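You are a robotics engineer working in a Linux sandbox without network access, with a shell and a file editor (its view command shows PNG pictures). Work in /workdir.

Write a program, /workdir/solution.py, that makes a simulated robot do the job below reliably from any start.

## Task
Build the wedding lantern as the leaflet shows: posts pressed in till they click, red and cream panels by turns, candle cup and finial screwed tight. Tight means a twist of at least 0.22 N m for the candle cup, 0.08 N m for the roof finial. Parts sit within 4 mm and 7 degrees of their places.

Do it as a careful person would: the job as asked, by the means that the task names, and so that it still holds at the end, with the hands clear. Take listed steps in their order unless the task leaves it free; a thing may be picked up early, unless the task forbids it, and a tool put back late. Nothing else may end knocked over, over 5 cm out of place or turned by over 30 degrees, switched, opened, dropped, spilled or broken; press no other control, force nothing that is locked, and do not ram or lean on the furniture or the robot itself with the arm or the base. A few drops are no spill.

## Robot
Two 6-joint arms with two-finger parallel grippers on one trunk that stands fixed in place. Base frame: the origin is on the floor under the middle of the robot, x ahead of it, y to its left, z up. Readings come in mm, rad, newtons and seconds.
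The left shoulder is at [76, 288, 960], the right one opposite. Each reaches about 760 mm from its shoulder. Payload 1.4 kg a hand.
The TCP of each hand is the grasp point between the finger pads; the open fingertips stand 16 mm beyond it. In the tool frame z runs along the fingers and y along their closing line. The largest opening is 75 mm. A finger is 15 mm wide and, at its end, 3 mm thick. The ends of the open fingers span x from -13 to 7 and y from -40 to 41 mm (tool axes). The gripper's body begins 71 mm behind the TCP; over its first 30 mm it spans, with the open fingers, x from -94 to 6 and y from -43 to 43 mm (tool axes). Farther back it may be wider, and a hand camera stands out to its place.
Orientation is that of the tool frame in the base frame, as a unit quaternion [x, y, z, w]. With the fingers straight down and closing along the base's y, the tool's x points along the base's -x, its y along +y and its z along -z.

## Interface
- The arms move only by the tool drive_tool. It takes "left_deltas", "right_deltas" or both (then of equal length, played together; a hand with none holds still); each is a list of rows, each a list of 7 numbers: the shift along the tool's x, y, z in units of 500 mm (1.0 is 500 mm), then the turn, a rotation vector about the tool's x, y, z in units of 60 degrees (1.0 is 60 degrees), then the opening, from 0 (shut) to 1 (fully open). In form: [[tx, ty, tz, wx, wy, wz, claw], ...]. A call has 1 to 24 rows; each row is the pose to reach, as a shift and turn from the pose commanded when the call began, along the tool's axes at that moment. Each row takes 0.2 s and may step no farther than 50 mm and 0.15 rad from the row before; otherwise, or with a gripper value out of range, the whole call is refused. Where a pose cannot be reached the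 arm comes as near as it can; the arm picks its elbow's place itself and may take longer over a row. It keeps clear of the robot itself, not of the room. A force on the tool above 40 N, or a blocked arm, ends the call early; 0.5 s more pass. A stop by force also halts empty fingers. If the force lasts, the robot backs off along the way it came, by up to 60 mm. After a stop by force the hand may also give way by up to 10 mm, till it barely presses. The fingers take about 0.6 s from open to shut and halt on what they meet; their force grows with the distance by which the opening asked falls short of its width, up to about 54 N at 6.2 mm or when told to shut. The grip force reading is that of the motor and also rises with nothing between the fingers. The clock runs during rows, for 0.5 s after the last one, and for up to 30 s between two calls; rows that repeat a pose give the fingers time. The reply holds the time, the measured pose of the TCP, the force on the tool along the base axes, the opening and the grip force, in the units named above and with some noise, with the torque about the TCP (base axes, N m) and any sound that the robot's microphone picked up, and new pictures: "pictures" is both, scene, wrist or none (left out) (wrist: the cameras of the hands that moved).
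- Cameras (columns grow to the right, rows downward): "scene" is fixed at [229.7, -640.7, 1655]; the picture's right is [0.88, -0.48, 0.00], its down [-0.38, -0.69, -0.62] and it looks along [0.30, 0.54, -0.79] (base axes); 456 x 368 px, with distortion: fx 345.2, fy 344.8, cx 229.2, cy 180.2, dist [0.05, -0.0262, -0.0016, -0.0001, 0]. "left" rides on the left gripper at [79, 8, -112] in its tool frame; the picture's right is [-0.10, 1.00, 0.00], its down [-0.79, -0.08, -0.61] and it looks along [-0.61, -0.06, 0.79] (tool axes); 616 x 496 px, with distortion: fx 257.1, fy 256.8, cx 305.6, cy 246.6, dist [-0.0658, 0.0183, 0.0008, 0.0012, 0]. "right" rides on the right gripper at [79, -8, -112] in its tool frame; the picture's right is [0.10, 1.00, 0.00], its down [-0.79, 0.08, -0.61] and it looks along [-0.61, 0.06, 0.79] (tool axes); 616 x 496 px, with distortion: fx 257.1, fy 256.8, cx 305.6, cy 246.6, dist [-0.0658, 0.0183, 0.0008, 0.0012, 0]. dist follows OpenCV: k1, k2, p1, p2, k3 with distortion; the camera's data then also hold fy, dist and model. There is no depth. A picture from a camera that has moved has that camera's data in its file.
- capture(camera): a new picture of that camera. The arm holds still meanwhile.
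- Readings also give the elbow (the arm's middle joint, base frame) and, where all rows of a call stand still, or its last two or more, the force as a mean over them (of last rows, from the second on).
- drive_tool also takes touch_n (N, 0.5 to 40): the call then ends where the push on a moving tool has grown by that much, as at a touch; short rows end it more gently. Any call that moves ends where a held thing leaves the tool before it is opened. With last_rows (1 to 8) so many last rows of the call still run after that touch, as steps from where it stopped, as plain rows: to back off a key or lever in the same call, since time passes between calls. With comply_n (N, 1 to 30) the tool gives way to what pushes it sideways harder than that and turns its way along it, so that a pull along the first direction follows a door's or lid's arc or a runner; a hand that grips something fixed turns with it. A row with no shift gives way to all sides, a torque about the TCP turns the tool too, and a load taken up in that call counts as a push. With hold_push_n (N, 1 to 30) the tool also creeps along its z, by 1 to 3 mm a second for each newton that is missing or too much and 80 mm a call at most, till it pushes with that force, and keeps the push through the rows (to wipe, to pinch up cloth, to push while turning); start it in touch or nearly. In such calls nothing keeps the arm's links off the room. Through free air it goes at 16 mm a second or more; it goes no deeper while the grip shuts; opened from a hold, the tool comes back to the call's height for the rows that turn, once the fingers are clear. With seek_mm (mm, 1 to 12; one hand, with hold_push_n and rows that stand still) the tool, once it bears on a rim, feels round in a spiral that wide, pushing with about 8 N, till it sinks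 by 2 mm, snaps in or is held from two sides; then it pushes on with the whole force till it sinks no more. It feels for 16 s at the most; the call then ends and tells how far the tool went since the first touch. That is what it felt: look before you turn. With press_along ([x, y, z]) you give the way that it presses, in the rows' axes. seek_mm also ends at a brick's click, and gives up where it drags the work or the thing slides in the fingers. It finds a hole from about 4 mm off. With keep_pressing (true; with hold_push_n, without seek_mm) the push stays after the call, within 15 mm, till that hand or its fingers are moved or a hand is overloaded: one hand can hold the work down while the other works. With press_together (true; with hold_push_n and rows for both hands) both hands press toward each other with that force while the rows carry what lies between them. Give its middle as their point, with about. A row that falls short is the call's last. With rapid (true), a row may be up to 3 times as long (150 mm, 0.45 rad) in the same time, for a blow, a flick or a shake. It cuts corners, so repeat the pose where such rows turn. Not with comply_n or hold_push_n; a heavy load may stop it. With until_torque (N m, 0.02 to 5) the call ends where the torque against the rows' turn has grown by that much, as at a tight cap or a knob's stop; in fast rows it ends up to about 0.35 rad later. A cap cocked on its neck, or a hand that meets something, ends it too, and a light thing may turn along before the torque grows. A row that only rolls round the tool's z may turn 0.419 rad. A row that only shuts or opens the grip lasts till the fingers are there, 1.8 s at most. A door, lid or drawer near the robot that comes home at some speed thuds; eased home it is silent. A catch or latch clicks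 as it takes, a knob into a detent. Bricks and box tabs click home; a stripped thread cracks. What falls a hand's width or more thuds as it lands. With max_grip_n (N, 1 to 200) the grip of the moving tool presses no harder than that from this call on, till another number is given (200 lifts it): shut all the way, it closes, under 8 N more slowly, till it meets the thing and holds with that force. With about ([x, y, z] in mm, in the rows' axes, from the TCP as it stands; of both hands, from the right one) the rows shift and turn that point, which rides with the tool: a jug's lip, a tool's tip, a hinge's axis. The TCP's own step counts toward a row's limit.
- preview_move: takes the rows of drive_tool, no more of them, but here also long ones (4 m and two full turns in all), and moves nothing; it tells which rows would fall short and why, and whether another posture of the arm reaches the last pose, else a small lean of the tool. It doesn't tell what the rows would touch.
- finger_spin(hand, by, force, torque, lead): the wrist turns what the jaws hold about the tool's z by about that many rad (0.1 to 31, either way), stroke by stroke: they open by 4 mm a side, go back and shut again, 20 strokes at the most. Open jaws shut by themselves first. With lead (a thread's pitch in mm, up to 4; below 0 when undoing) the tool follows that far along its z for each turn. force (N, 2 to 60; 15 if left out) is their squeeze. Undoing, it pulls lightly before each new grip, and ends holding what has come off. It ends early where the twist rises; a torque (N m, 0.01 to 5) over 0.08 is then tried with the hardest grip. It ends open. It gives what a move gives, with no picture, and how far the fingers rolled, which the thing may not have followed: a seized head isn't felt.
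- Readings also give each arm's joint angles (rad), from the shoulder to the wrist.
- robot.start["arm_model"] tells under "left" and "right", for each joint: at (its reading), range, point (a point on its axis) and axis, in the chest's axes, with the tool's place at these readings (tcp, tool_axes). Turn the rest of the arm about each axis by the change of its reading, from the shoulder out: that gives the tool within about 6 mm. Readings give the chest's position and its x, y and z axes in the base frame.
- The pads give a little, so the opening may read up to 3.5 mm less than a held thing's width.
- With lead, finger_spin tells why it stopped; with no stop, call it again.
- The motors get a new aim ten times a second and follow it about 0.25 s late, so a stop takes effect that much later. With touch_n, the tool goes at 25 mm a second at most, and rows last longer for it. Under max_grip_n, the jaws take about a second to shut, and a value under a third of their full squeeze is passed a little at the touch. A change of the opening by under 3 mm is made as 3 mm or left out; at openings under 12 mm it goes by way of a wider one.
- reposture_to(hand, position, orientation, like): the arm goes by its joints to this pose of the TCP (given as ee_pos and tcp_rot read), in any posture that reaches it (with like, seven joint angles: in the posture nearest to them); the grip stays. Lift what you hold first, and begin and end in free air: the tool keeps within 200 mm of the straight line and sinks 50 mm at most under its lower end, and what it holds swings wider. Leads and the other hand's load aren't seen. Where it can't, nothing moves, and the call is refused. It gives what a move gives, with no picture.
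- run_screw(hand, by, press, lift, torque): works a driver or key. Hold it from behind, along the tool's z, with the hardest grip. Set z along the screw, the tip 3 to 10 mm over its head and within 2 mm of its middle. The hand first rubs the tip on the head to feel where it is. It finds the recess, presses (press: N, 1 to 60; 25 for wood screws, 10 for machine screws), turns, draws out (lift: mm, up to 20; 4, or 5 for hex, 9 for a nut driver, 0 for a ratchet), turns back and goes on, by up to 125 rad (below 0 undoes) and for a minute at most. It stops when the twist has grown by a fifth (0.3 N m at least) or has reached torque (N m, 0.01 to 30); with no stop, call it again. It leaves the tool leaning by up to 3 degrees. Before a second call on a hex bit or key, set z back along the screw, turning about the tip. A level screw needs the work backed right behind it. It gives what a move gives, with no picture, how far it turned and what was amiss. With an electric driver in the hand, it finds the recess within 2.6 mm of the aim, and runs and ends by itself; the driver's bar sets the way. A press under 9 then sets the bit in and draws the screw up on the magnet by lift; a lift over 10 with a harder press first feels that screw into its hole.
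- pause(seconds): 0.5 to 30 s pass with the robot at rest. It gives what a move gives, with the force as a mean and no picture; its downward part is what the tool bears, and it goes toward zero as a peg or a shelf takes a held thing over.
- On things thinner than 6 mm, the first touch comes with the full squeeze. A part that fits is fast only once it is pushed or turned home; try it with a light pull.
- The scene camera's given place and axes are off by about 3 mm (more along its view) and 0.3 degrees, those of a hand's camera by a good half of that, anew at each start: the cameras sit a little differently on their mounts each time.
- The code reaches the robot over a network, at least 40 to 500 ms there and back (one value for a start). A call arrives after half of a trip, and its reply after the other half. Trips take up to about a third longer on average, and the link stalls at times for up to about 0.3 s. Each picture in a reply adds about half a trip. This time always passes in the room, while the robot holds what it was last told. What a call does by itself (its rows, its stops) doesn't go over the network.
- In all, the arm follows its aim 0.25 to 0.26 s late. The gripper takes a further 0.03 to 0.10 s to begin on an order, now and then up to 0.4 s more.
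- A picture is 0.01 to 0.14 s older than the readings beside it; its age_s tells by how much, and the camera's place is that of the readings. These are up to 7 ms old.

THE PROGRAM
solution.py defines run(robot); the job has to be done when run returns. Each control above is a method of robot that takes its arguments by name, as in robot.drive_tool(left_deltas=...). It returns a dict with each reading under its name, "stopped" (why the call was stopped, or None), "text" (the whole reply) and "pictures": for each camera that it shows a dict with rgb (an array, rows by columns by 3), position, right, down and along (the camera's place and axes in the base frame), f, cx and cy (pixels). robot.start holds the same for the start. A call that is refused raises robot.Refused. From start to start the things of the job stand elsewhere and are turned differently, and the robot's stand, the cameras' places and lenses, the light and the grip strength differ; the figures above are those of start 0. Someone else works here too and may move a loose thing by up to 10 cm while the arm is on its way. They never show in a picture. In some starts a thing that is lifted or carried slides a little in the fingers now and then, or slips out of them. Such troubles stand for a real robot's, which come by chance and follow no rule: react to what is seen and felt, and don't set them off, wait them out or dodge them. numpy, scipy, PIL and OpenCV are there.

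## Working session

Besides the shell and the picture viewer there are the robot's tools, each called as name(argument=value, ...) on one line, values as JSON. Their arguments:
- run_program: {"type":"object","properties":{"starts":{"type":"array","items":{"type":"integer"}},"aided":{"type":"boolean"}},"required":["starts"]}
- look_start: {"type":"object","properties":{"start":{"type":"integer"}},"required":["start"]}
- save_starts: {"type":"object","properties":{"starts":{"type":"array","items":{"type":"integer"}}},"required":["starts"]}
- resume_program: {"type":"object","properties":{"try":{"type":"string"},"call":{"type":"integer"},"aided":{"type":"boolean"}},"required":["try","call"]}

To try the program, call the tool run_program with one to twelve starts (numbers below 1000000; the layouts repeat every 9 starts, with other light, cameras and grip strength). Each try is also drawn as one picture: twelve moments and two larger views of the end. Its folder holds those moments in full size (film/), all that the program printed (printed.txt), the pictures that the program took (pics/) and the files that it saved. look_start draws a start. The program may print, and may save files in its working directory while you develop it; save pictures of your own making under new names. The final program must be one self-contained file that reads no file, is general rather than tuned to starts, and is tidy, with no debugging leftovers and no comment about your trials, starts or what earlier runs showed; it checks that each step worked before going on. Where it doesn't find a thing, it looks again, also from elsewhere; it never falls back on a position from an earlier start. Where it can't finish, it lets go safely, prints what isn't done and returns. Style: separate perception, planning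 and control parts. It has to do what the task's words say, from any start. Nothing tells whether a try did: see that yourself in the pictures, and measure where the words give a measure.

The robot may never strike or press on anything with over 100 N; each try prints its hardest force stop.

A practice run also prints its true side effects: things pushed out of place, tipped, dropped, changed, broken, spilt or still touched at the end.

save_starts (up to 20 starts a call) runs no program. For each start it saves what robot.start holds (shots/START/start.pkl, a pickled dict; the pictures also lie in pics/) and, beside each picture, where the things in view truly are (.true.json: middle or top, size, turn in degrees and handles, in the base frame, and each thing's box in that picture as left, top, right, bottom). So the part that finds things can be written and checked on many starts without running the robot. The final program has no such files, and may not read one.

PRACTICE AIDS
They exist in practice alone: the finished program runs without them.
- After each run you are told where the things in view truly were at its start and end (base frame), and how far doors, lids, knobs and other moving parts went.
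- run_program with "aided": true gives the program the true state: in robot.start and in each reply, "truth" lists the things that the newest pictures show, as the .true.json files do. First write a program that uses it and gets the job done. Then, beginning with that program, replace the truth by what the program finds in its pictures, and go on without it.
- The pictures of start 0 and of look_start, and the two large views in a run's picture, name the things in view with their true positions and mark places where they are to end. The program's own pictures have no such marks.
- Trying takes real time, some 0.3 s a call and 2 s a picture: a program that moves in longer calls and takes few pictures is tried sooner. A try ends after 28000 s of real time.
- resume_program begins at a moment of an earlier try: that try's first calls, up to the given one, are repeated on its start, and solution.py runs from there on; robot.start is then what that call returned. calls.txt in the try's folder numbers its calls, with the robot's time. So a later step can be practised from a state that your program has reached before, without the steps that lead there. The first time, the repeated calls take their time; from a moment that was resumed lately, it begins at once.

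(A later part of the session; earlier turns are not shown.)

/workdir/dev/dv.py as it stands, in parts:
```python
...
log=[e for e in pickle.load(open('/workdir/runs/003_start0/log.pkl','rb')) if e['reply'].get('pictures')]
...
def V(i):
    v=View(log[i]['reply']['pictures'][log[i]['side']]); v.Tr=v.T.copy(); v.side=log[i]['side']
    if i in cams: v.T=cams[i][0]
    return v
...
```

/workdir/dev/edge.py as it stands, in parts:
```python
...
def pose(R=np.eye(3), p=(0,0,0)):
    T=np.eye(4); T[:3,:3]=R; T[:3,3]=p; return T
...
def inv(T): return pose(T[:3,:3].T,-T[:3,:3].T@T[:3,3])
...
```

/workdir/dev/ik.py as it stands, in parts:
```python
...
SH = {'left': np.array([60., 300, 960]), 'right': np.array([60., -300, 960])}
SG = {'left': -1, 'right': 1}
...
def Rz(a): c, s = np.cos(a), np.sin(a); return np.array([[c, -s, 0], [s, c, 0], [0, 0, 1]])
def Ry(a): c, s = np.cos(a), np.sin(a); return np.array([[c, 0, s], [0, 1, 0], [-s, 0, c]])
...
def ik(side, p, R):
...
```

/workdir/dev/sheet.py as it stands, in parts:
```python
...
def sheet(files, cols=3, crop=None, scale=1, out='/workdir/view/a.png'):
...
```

View /workdir/view/a.png

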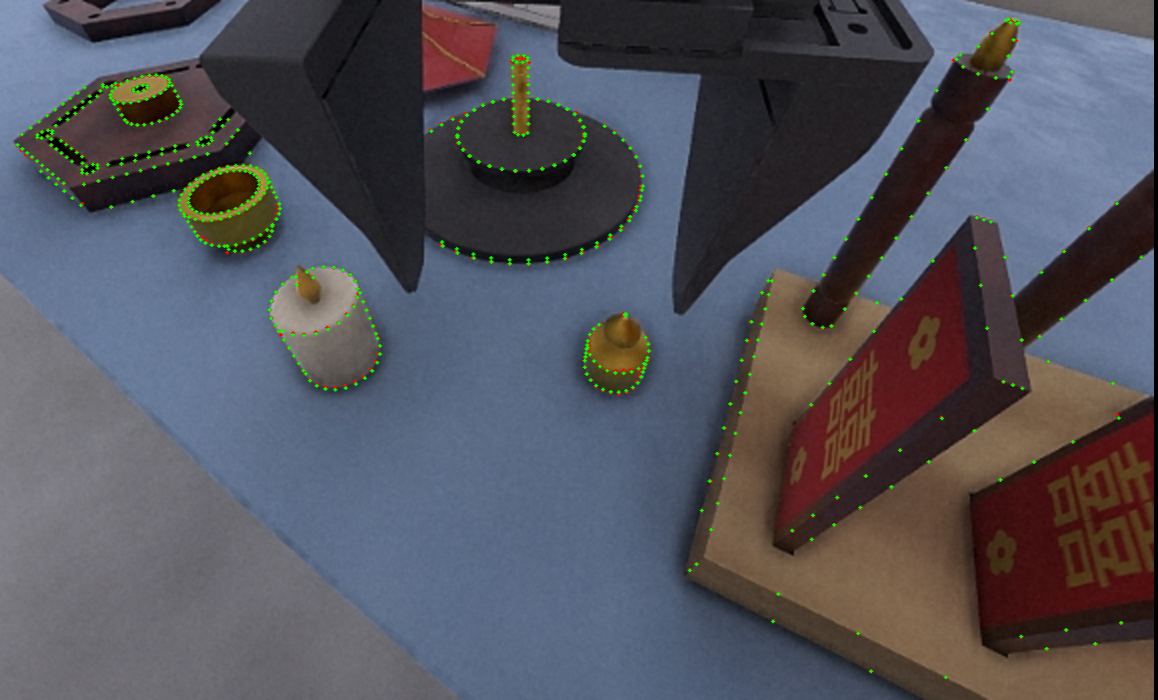

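```bash
cd /workdir/dev; python3 ba.py 2.2 >/dev/null; cat > t7.py <<'E'
from dv import *
from ik import *
np.set_printoptions(precision=2, suppress=True, linewidth=220, formatter={'float':lambda x:'%6.2f'%x})
cs,G,Pz=pickle.load(open('ba.pkl','rb'))
def axes(side,q):
    g=SG[side]; A=[];R=np.eye(3); p=SH[side].copy(); A.append((p,np.array([0,0,g*1.])))
    R=Rz(g*q[0]); p=p+R@[20,0,0]; A.append((p,R[:,1]))
    R=R@Ry(q[1]); p=p+R@[0,0,264]; A.append((p,R[:,1]))
    R=R@Ry(q[2]-np.pi/2); p=p+R@[245,0,60]; A.append((p,R[:,1]))
    R=R@Ry(q[3]); p=p+R@[74,0,0]; A.append((p,-g*R[:,2]))
    R=R@Rz(-g*(q[4]-np.pi/2)); A.append((p,g*R[:,0])); return A
for side in('left','right'):
    rows=[];Y=[]
    for i,(T,inl) in cs.items():
        if inl<.6 or log[i]['side']!=side: continue
        r=log[i]['reply']; v=V(i); q=np.delete(r[side+'_joint angles'],2)
        E=pose(Rot.from_quat(r[side+'_tcp_rot']).as_matrix(),r[side+'_ee_pos']); Et=T@inv(v.Tr)@E
        Q=Rz(SG[side]*q[0])
        w=Rot.from_matrix(Et[:3,:3]@E[:3,:3].T).as_rotvec(); d=Et[:3,3]-E[:3,3]
        print(i,q,'pitch %3.0f'%np.degrees(np.pi-q[1:4].sum()),'r %3.0f z %3.0f'%(np.linalg.norm(E[:2,3]-SH[side][:2]),E[2,3]),'arm frame',Q.T@d,np.degrees(Q.T@w),'F',np.array(r[side+'_wrist_force'])@Q)
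E
python3 t7.py
```

```text
7 [ -0.11   0.97   1.11   0.45   1.57  -0.00] pitch  35 r 583 z 822 arm frame [ -4.14   0.47  -7.15] [ -1.31   3.48   1.59] F [ -6.38  -0.43   0.10]
8 [ -0.10   1.24   0.63   0.74   1.57   0.00] pitch  30 r 605 z 801 arm frame [-12.55   0.01 -11.24] [ -1.11   4.17   1.60] F [ -9.12  -0.67   0.20]
9 [ -0.11   0.76   1.68  -0.09   1.57  -0.00] pitch  45 r 546 z 802 arm frame [ -2.26  -1.53  -9.27] [ -1.49   3.48   1.18] F [  6.27   0.29  -2.60]
10 [ -0.00   0.73   1.36   0.71   1.57   0.00] pitch  20 r 480 z 850 arm frame [ -4.49   0.90  -2.46] [ -0.65   3.28   1.62] F [ -6.20   0.51   0.60]
11 [  0.30   0.91   1.13   0.83   1.57   0.00] pitch  15 r 495 z 820 arm frame [ -5.59   5.88  -1.12] [ -0.24   3.41   1.74] F [ -8.01  -0.17   0.40]
12 [  0.31   0.90   1.24   0.77   1.70   0.51] pitch  13 r 481 z 798 arm frame [ -5.81   5.93  -1.46] [ -0.23   3.35   1.82] F [  3.58   0.30   0.70]
13 [  0.29   0.96   1.01   0.95   1.45  -0.51] pitch  13 r 502 z 830 arm frame [ -5.17   6.06  -1.40] [ -0.05   3.41   1.72] F [ -7.71  -0.77   0.40]
14 [  0.30   0.41   2.09  -0.05   1.57   0.00] pitch  40 r 439 z 829 arm frame [ -5.59   6.88  -8.58] [ -0.65   3.60   1.34] F [  4.27   0.06  -1.80]
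15 [  0.55   0.87   1.21   0.70   1.57   0.00] pitch  20 r 508 z 821 arm frame [ -7.85   8.90  -3.99] [ -0.02   3.53   1.61] F [ -6.26  -0.30   1.10]
16 [  0.55   0.73   1.65   0.24   1.57   0.01] pitch  30 r 491 z 789 arm frame [ -8.46   9.07  -7.40] [ -0.34   3.78   1.44] F [  5.27  -0.20  -1.10]
17 [  0.58   0.58   2.10  -0.32   1.57   0.00] pitch  45 r 466 z 788 arm frame [ -7.45  12.34 -11.31] [ -0.70   3.89   1.55] F [  1.81   0.70  -1.40]
23 [  0.41   0.94   1.05   0.53   1.57   0.00] pitch  35 r 584 z 850 arm frame [ -6.51  -7.40  -9.54] [  0.46   3.94  -1.40] F [ -7.17   0.79   0.20]
24 [  0.35   1.03   0.94   0.63   1.25  -0.49] pitch  31 r 585 z 831 arm frame [ -6.84  -6.46  -8.34] [  0.05   4.47  -1.51] F [  4.57  -0.60   1.20]
26 [  0.43   0.72   1.63   0.01   1.57   0.01] pitch  45 r 549 z 828 arm frame [ -5.77  -6.14 -12.53] [  0.55   4.06  -1.18] F [  6.87   0.79  -1.60]
27 [  0.68   0.99   1.10   0.18   1.57   0.00] pitch  50 r 640 z 850 arm frame [ -6.50  -9.24 -15.23] [  0.38   4.16  -0.87] F [ -8.53   0.57   0.50]
28 [  0.74   1.11   1.02   0.14   1.58   0.00] pitch  50 r 651 z 810 arm frame [ -7.54 -10.55 -16.23] [  0.43   4.21  -0.90] F [ -8.45  -0.92   2.00]
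29 [  0.66   0.85   1.26   0.50   1.57   0.00] pitch  30 r 541 z 829 arm frame [ -8.59 -10.64 -10.03] [  0.15   4.15  -1.46] F [  7.64  -0.09  -0.10]
30 [  0.66   0.89   1.34   0.39   1.57   0.00] pitch  30 r 538 z 796 arm frame [ -8.74 -11.82  -8.91] [  0.06   4.09  -1.62] F [  1.68  -0.93   1.80]
31 [  0.55   0.69   1.42   0.69   1.57  -0.00] pitch  20 r 468 z 849 arm frame [ -7.83  -8.24  -5.55] [ -0.03   3.94  -1.60] F [  5.06  -0.17   0.00]
32 [  0.56   0.69   1.52   0.58   1.57   0.00] pitch  20 r 460 z 824 arm frame [ -7.76  -9.43  -4.62] [ -0.04   3.85  -1.70] F [  1.61  -0.07   1.30]
33 [  0.39   0.82   1.28   0.87   1.57   0.00] pitch  10 r 453 z 826 arm frame [ -5.99  -6.66  -0.87] [ -0.15   3.51  -1.71] F [ -6.70   0.24  -0.50]
34 [  0.35   0.87   1.28   0.82   1.61   0.25] pitch  10 r 458 z 801 arm frame [ -5.68  -4.38  -1.06] [ -0.04   3.56  -1.52] F [ -5.07  -0.19   0.70]
35 [  0.35   0.42   1.60   0.60   1.57   0.00] pitch  30 r 457 z 918 arm frame [ -6.31  -5.17  -7.43] [  0.33   3.76  -1.54] F [  2.41   0.18   1.10]
38 [  0.12   0.36   1.63   0.79   1.57  -0.00] pitch  20 r 403 z 920 arm frame [ -5.87  -1.55  -4.09] [  0.39   3.57  -1.56] F [  4.19   0.49   0.40]
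39 [  0.14  -0.09   2.35   0.18   1.57   0.00] pitch  40 r 343 z 899 arm frame [ -5.03  -2.36  -9.91] [  0.78   3.52  -1.44] F [  3.21  -0.87   0.30]
25 [  0.44   1.00   1.01   0.56   1.79   0.32] pitch  33 r 585 z 831 arm frame [ -6.16  -7.80  -9.37] [  0.42   3.49  -1.35] F [ -1.94   0.59   1.20]
```

```bash
cd /workdir; ls . dev runs
cd dev; cat > t8.py <<'E'
from dv import *
from ik import *
np.set_printoptions(precision=2, suppress=True, linewidth=220, formatter={'float':lambda x:'%6.2f'%x})
cs,G,Pz=pickle.load(open('ba.pkl','rb'))
def axes(side,q):
    g=SG[side]; A=[];R=np.eye(3); p=SH[side].copy(); A.append((p,np.array([0,0,g*1.])))
    R=Rz(g*q[0]); p=p+R@[20,0,0]; A.append((p,R[:,1]))
    R=R@Ry(q[1]); p=p+R@[0,0,264]; A.append((p,R[:,1]))
    R=R@Ry(q[2]-np.pi/2); p=p+R@[245,0,60]; A.append((p,R[:,1]))
    R=R@Ry(q[3]); p=p+R@[74,0,0]; A.append((p,-g*R[:,2]))
    R=R@Rz(-g*(q[4]-np.pi/2)); A.append((p,g*R[:,0])); return A
for side in('left','right'):
    rows=[];Y=[]
    for i,(T,inl) in cs.items():
        if inl<.6 or log[i]['side']!=side: continue
        r=log[i]['reply']; v=V(i); q=np.delete(r[side+'_joint angles'],2)
        E=pose(Rot.from_quat(r[side+'_tcp_rot']).as_matrix(),r[side+'_ee_pos']); Et=T@inv(v.Tr)@E
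        w=Rot.from_matrix(Et[:3,:3]@E[:3,:3].T).as_rotvec(); d=Et[:3,3]-E[:3,3]
        A=axes(side,q); J=np.array([np.r_[np.cross(a,E[:3,3]-p),a*250] for p,a in A]).T*np.pi/180
        com=E[:3,3]-E[:3,:3]@[44,0,110]
        tau=[np.cross(com-p,[0,0,-1])@a/300 for p,a in A]
        B=np.c_[J,np.r_[np.eye(3),np.zeros((3,3))],np.r_[E[:3,:3],np.zeros((3,3))],(J*tau)[:,1:5]]
        rows.append(B); Y.append(np.r_[d,w*250])
    B=np.vstack(rows); y=np.concatenate(Y); sig=np.r_[[3]*6,[15]*3,[1.5]*3,[1]*4]
    x=np.linalg.solve(B.T@B+np.diag(1/sig**2),B.T@y); res=(y-B@x).reshape(-1,6); res[:,3:]*=57.3/250
    print(side,x); print(res.std(0)); print(res)
E
python3 t8.py
```

```text
.:
dev
pics
runs
shots
solution.py
start0
view

dev:
ba.pkl
ba.py
base.py
boxfit.py
cams3.pkl
dv.py
e1.py
e2.py
e3.py
edge.py
geo.py
ik.py
kin.py
masks.pkl
sheet.py
t.py
t2.py
t3.py
t4.py
t5.py
t6.py
t7.py

runs:
002_start0
003_start0
004_start0
left [  0.07  -1.94   0.44   3.80   0.23   1.77  12.93   1.55  -5.98   2.14   1.89  -3.11   1.00  -0.64   1.73  -0.11]
[  2.11   1.47   1.36   0.32   0.21   0.11]
[[  1.20  -0.13   2.24  -0.44  -0.43   0.08]
 [ -6.40  -1.37  -2.58  -0.45   0.23   0.03]
 [  1.71  -2.01   2.34  -0.36  -0.37  -0.16]
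 [  1.00  -1.28   0.29  -0.26  -0.22  -0.05]
 [  0.72  -0.29   0.60  -0.04  -0.12   0.04]
 [  0.69   1.25  -0.20  -0.04   0.11   0.13]
 [  0.24  -1.28   0.21   0.02  -0.36   0.03]
 [ -0.18   0.99  -0.31   0.33   0.03  -0.09]
 [  0.48   0.00  -0.55   0.30  -0.25  -0.06]
 [ -0.39   0.76  -1.29   0.39  -0.02  -0.14]
 [  1.00   3.36  -0.79   0.47   0.02   0.21]]
right [ -0.24  -1.31   0.63   3.19   0.35   1.20  13.26  -0.09  -2.10   0.66   0.87  -1.12   0.57   0.30   0.89   0.11]
[  0.56   0.83   0.80   0.20   0.10   0.18]
[[ -0.21  -0.58   1.08   0.09  -0.09   0.02]
 [ -0.78   0.52   1.40  -0.24  -0.02  -0.11]
 [ -0.28   0.97  -0.28  -0.07   0.04   0.16]
 [ -0.80   0.65   0.31  -0.22  -0.24   0.40]
 [ -0.70  -0.08  -0.72  -0.18  -0.18   0.38]
 [  0.50  -0.87  -1.70  -0.23   0.07  -0.01]
 [  1.20  -1.77  -0.83  -0.28  -0.02  -0.17]
 [  0.04  -0.05  -1.08  -0.18   0.09  -0.12]
 [  0.82  -0.87  -0.40  -0.15   0.03  -0.22]
 [  0.49  -0.32   0.52   0.06  -0.18  -0.24]
 [ -0.43   1.11   0.30   0.12  -0.05  -0.04]
 [  0.00   0.68   0.24   0.05  -0.02  -0.09]
 [  0.00   1.09   0.37   0.32  -0.05  -0.08]
 [  0.30   0.33   0.22   0.29  -0.03  -0.06]
 [ -0.10  -0.82   0.54   0.20  -0.24   0.05]]
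```

```bash
cd /workdir; ls; ls dev runs; wc -l dev/*.py
```

```text
dev
pics
runs
shots
solution.py
start0
view
dev:
ba.pkl
ba.py
base.py
boxfit.py
cams3.pkl
dv.py
e1.py
e2.py
e3.py
edge.py
geo.py
ik.py
kin.py
masks.pkl
sheet.py
t.py
t2.py
t3.py
t4.py
t5.py
t6.py
t7.py
t8.py

runs:
002_start0
003_start0
004_start0
   95 dev/ba.py
   39 dev/base.py
   19 dev/boxfit.py
   27 dev/dv.py
   24 dev/e1.py
   37 dev/e2.py
   32 dev/e3.py
  106 dev/edge.py
   14 dev/geo.py
   38 dev/ik.py
   31 dev/kin.py
   24 dev/sheet.py
   18 dev/t.py
   52 dev/t2.py
   13 dev/t3.py
   11 dev/t4.py
    6 dev/t5.py
   22 dev/t6.py
   20 dev/t7.py
   26 dev/t8.py
  654 total
```

```bash
cd /workdir; cat dev/ik.py dev/base.py dev/edge.py
```

```text
import numpy as np
from scipy.spatial.transform import Rotation as Rot
SH = {'left': np.array([60., 300, 960]), 'right': np.array([60., -300, 960])}
SG = {'left': -1, 'right': 1}
LO = np.array([-2.583, -1.536, 0.035, -1.536, 0.035, -2.059]); HI = np.array([3.019, 2.059, 3.054, 1.536, 3.107, 2.059])
def Rz(a): c, s = np.cos(a), np.sin(a); return np.array([[c, -s, 0], [s, c, 0], [0, 0, 1]])
def Ry(a): c, s = np.cos(a), np.sin(a); return np.array([[c, 0, s], [0, 1, 0], [-s, 0, c]])
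def Rx(a): c, s = np.cos(a), np.sin(a); return np.array([[1, 0, 0], [0, c, -s], [0, s, c]])
T0 = np.array([[0., 0, 1], [0, 1, 0], [-1, 0, 0]])
def fk(side, q, pts=False):
    g = SG[side]
    R = Rz(g * q[0]); p = SH[side] + R @ [20, 0, 0]; P = [p]
    R = R @ Ry(q[1]); p = p + R @ [0, 0, 264]; P.append(p)
    R = R @ Ry(q[2] - np.pi / 2); p = p + R @ [245, 0, 60]; P.append(p)
    R = R @ Ry(q[3]); p = p + R @ [74, 0, 0]; P.append(p)
    R = R @ Rz(-g * (q[4] - np.pi / 2)) @ Rx(g * q[5])
    p = p + R @ [166.3, 0, -44]
    return (p, R @ T0, P) if pts else (p, R @ T0)
def ik(side, p, R):
    g = SG[side]
    W = p - R @ [44, 0, 166.3] - SH[side]
    az = np.arctan2(W[1], W[0])
    M = Rz(-az) @ R @ T0.T
    phi = np.arctan2(-M[2, 0], M[0, 0]); lat = np.arcsin(np.clip(M[1, 0], -1, 1))
    N = (Ry(phi) @ Rz(lat)).T @ M
    roll = np.arctan2(N[2, 1], N[1, 1])
    r = np.hypot(W[0], W[1]) - 20 - 74 * np.cos(phi); h = W[2] + 74 * np.sin(phi)
    L2 = np.hypot(245, 60); d = np.hypot(r, h)
    c = (d * d - 264 ** 2 - L2 ** 2) / (2 * 264 * L2)
    if abs(c) > 1: return None
    e = np.arccos(c)
    q2 = np.arctan2(r, h) - np.arctan2(L2 * np.sin(e), 264 + L2 * np.cos(e))
    q3 = e + np.arctan2(60, 245)
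    return np.array([g * az, q2, q3, phi - q2 - q3 + np.pi / 2, np.pi / 2 - g * lat, g * roll])
def margin(side, p, R):
    q = ik(side, np.array(p, float), R)
    if q is None: return -9
    return min((q - LO).min(), (HI - q).min(), (q[2] - 0.24) / 2)
import numpy as np, cv2, pickle, time
from scipy.spatial.transform import Rotation as Rot
np.set_printoptions(precision=2, suppress=True, linewidth=200)
DOWN = np.array([[-1., 0, 0], [0, 1, 0], [0, 0, -1]])
def rz(a): return Rot.from_euler('z', a, degrees=True).as_matrix()
def ry(a): return Rot.from_euler('y', a, degrees=True).as_matrix()
def down(yaw=0, pitch=0): return rz(yaw) @ ry(-pitch) @ DOWN
LOG = []
class Arm:
    def __init__(s, robot, side):
        s.robot, s.side = robot, side
        s.last = robot.start
        s.p, s.R = s.read()
        s.claw = s.last[side + '_width'] / 75
    def read(s):
        return np.array(s.last[s.side + '_ee_pos'], float), Rot.from_quat(s.last[s.side + '_tcp_rot']).as_matrix()
    def go(s, p=None, R=None, claw=None, step=35, turn=0.13, hold=0, pictures=None, **kw):
        p = s.p if p is None else np.array(p, float)
        R = s.R if R is None else R
        claw = s.claw if claw is None else claw
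        while True:
            d = s.R.T @ (p - s.p); w = Rot.from_matrix(s.R.T @ R).as_rotvec()
            n = max(1, int(np.ceil(max(np.linalg.norm(d) / step, np.linalg.norm(w) / turn))))
            m = min(n, 24 - hold)
            rows = [list(d * k / n / 500) + list(w * k / n / (np.pi / 3)) + [claw] for k in range(1, m + 1)]
            rows += [rows[-1]] * hold
            a = dict(kw); a[s.side + '_deltas'] = [[float(x) for x in r] for r in rows]
            if pictures and m == n: a['pictures'] = pictures
            s.last = s.robot.drive_tool(**a)
            s.p = s.p + s.R @ d * m / n; s.R = s.R @ Rot.from_rotvec(w * m / n).as_matrix(); s.claw = claw
            q, Q = s.read()
            print(s.side, 't', s.last['time_s'], 'cmd', s.p, 'err', q - s.p, np.degrees(Rot.from_matrix(Q @ s.R.T).as_rotvec()), 'F', s.last[s.side + '_wrist_force'], 'w', s.last[s.side + '_width'], s.last['stopped'])
            LOG.append(dict(reply=s.last, p=s.p, R=s.R, side=s.side))
            if s.last['stopped']:
                print(s.last['text']); s.p, s.R = q, Q
                return s.last
            if m == n: return s.last
def dump(name='log.pkl'):
    pickle.dump(LOG, open(name, 'wb'))
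import numpy as np, cv2
from scipy.spatial.transform import Rotation as Rot
from scipy.spatial import ConvexHull
def pose(R=np.eye(3), p=(0,0,0)):
    T=np.eye(4); T[:3,:3]=R; T[:3,3]=p; return T
def rot(v): return cv2.Rodrigues(np.asarray(v,float))[0]
def flat(x,y,z,yaw=0): return pose(rot([0,0,yaw]),(x,y,z))
def inv(T): return pose(T[:3,:3].T,-T[:3,:3].T@T[:3,3])
def move(T,X): return np.asarray(X,float)@T[:3,:3].T+T[:3,3]
def unit(v): return v/np.maximum(np.linalg.norm(v,axis=-1,keepdims=True),1e-12)
class View:
    def __init__(s,pic):
        s.rgb=pic['rgb']; s.f=np.array([pic['f'],pic['fy']]); s.c=np.array([pic['cx'],pic['cy']]); s.dist=np.array(pic['dist'],float)
        s.T=pose(Rot.from_matrix(np.array([pic['right'],pic['down'],pic['along']],float).T).as_matrix(),pic['position'])
        s.img=cv2.GaussianBlur(s.rgb.astype(np.float32),(0,0),0.7); s._m=None
    def pix(s,X):
        z=np.maximum(X[...,2],1e-3); x=X[...,0]/z; y=X[...,1]/z; r=np.minimum(x*x+y*y,4)
        k1,k2,p1,p2,_=s.dist; g=1+k1*r+k2*r*r
        return np.stack([x*g+2*p1*x*y+p2*(r+2*x*x),y*g+p1*(r+2*y*y)+2*p2*x*y],-1)*s.f+s.c
    def rays(s,uv):
        K=np.array([[s.f[0],0,s.c[0]],[0,s.f[1],s.c[1]],[0,0,1]])
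        n=cv2.undistortPoints(np.asarray(uv,float).reshape(-1,1,2),K,s.dist).reshape(-1,2)
        return np.c_[n,np.ones(len(n))]
    def maps(s):
        if s._m is None:
            g=cv2.GaussianBlur(s.img,(0,0),0.8)
            gx=cv2.Sobel(g,-1,1,0,scale=1/8); gy=cv2.Sobel(g,-1,0,1,scale=1/8)
            a,b,c=(gx*gx).sum(2),(gx*gy).sum(2),(gy*gy).sum(2); m=[]
            for k in range(12):
                co,si=np.cos(k*np.pi/12),np.sin(k*np.pi/12)
                al=np.sqrt(np.maximum(a*co*co+2*b*co*si+c*si*si,0)); ac=np.sqrt(np.maximum(a+c-al*al,0))
                v=np.maximum(al-1.5*ac,0); m.append(cv2.GaussianBlur((v/(v+5)).astype(np.float32),(0,0),1.0))
            s._m=np.array(m)
        return s._m
def planes(pts):
    return np.unique(np.round(ConvexHull(pts).equations,6),axis=0)
def ring(r,z,n=24,a0=0):
    a=a0+np.arange(n)*2*np.pi/n; return np.c_[r*np.cos(a),r*np.sin(a),np.full(n,z)]
def hidden(E,o,X,short=0.6,grow=0):
    d=X-o; L=np.linalg.norm(d,axis=1); d=d/L[:,None]
    den=d@E[:,:3].T; num=-(E[:,:3]@o+E[:,3]-grow)
    t=num/np.where(np.abs(den)<1e-9,1e-9,den)
    t0=np.where(den<0,t,0).max(1); t1=np.where(den>=0,t,1e9).min(1)
    return (t0<t1)&(t0<L-short)
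class Shape:
    def __init__(s): s.P=[]; s.D=[]; s.solids=[]; s.cones=[]
    def line(s,a,b,n):
        a,b=np.array(a,float),np.array(b,float); k=(np.arange(n)+1)/(n+1)
        s.P.append(a+k[:,None]*(b-a)); s.D.append(np.tile(unit(b-a),(n,1))); return s
    def loop(s,V,n):
        for a,b in zip(V,np.roll(V,-1,0)): s.line(a,b,n)
        return s
    def circle(s,r,z,n,c=(0,0)):
        P=ring(1,0,n); s.P.append(P*r+[c[0],c[1],z]); s.D.append(np.c_[-P[:,1],P[:,0],P[:,2]]); return s
    def cone(s,r0,z0,r1,z1,n,solid=True):
        s.cones.append((r0,z0,r1,z1,n))
        if solid: s.solids.append(np.r_[ring(max(r0,.01),z0),ring(max(r1,.01),z1)])
        return s
    def solid(s,V): s.solids.append(np.array(V,float)); return s
    def samples(s,o):
        P=list(s.P); D=list(s.D)
        for r0,z0,r1,z1,n in s.cones:
            sl=(r1-r0)/(z1-z0); c=np.clip((r0+sl*(o[2]-z0))/np.hypot(o[0],o[1]),-1,1)
            for sg in(-1,1):
                a=np.arctan2(o[1],o[0])+sg*np.arccos(c); e=np.array([np.cos(a),np.sin(a),0])
                A=e*r0+[0,0,z0]; B=e*r1+[0,0,z1]; k=(np.arange(n)+1)/(n+1)
                P.append(A+k[:,None]*(B-A)); D.append(np.tile(unit(B-A),(n,1)))
        return np.vstack(P),np.vstack(D)
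    def visible(s,o,P):
        v=np.ones(len(P),bool)
        for V in s.solids: v&=~hidden(planes(V),o,P,0.3,-0.15)
        return v
def normals(view,M,P,D):
    X=move(M,P); uv=view.pix(X); t=unit(view.pix(move(M,P+0.3*D))-uv)
    return uv,np.c_[-t[:,1],t[:,0]],X[:,2]
def search(view,uv,n,reach):
    k=np.arange(-reach-1,reach+1.01,0.5); t=np.c_[-n[:,1],n[:,0]]; prof=0
    for o in(-1,0,1):
        g=(uv+o*t)[:,None]+k[None,:,None]*n[:,None]
        prof=prof+cv2.remap(view.img,g[...,0].astype(np.float32),g[...,1].astype(np.float32),cv2.INTER_CUBIC,borderMode=cv2.BORDER_REPLICATE)/3
    G=np.linalg.norm(prof[:,2:]-prof[:,:-2],axis=2); k=k[1:-1]
    peak=(G[:,1:-1]>=G[:,2:])&(G[:,1:-1]>G[:,:-2])
    sc=peak*np.sqrt(G[:,1:-1])*np.exp(-0.5*(k[1:-1]/reach)**2*1.5)
    i=sc.argmax(1)+1; r=np.arange(len(uv)); a,b,c=G[r,i-1],G[r,i],G[r,i+1]
    d=k[i]+0.25*(a-c)/np.minimum(a-2*b+c,-1e-6)
    return np.clip(d,-reach,reach),b*(sc.max(1)>0)
def coarse(view,uv,n,w=40,rolls=(-6,-4,-2,0,2,4,6),scales=(1,)):
    m=np.pad(view.maps(),((0,0),(w,w),(w,w))); best=(-1,); c=uv.mean(0); H,W=view.rgb.shape[:2]
    for a in np.radians(rolls):
      for sc in scales:
        Q=np.array([[np.cos(a),-np.sin(a)],[np.sin(a),np.cos(a)]]); p=np.round((uv-c)@Q.T*sc+c).astype(int); nn=n@Q.T
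        b=np.round(np.arctan2(nn[:,1],nn[:,0])/np.pi*12).astype(int)%12; acc=np.zeros((2*w+1,2*w+1),np.float32)
        for (x,y),k in zip(p,b):
            if 0<=x<W and 0<=y<H: acc+=m[k,y:y+2*w+1,x:x+2*w+1]
        y,x=np.unravel_index(acc.argmax(),acc.shape)
        if acc[y,x]>best[0]: best=(acc[y,x],(uv-c)@Q.T*sc+c+[x-w,y-w])
    return best[1],best[0]/len(uv)
def draw(view,uvs,out,scale=4,pad=25):
    al=np.vstack([u for u,_ in uvs]); H,W=view.rgb.shape[:2]
    x0,y0=np.maximum(al.min(0)-pad,0).astype(int); x1,y1=np.minimum(al.max(0)+pad,[W,H]).astype(int)
    im=cv2.resize(view.rgb[y0:y1,x0:x1,::-1],None,fx=scale,fy=scale,interpolation=cv2.INTER_CUBIC)
    for u,col in uvs:
        for p in u: cv2.circle(im,tuple(np.round(((p-[x0,y0]+.5)*scale-.5)*16).astype(int).tolist()),20,col,-1,cv2.LINE_AA,4)
    im=im[::-1,::-1].copy()
    if out: cv2.imwrite(out,im)
    return im
```

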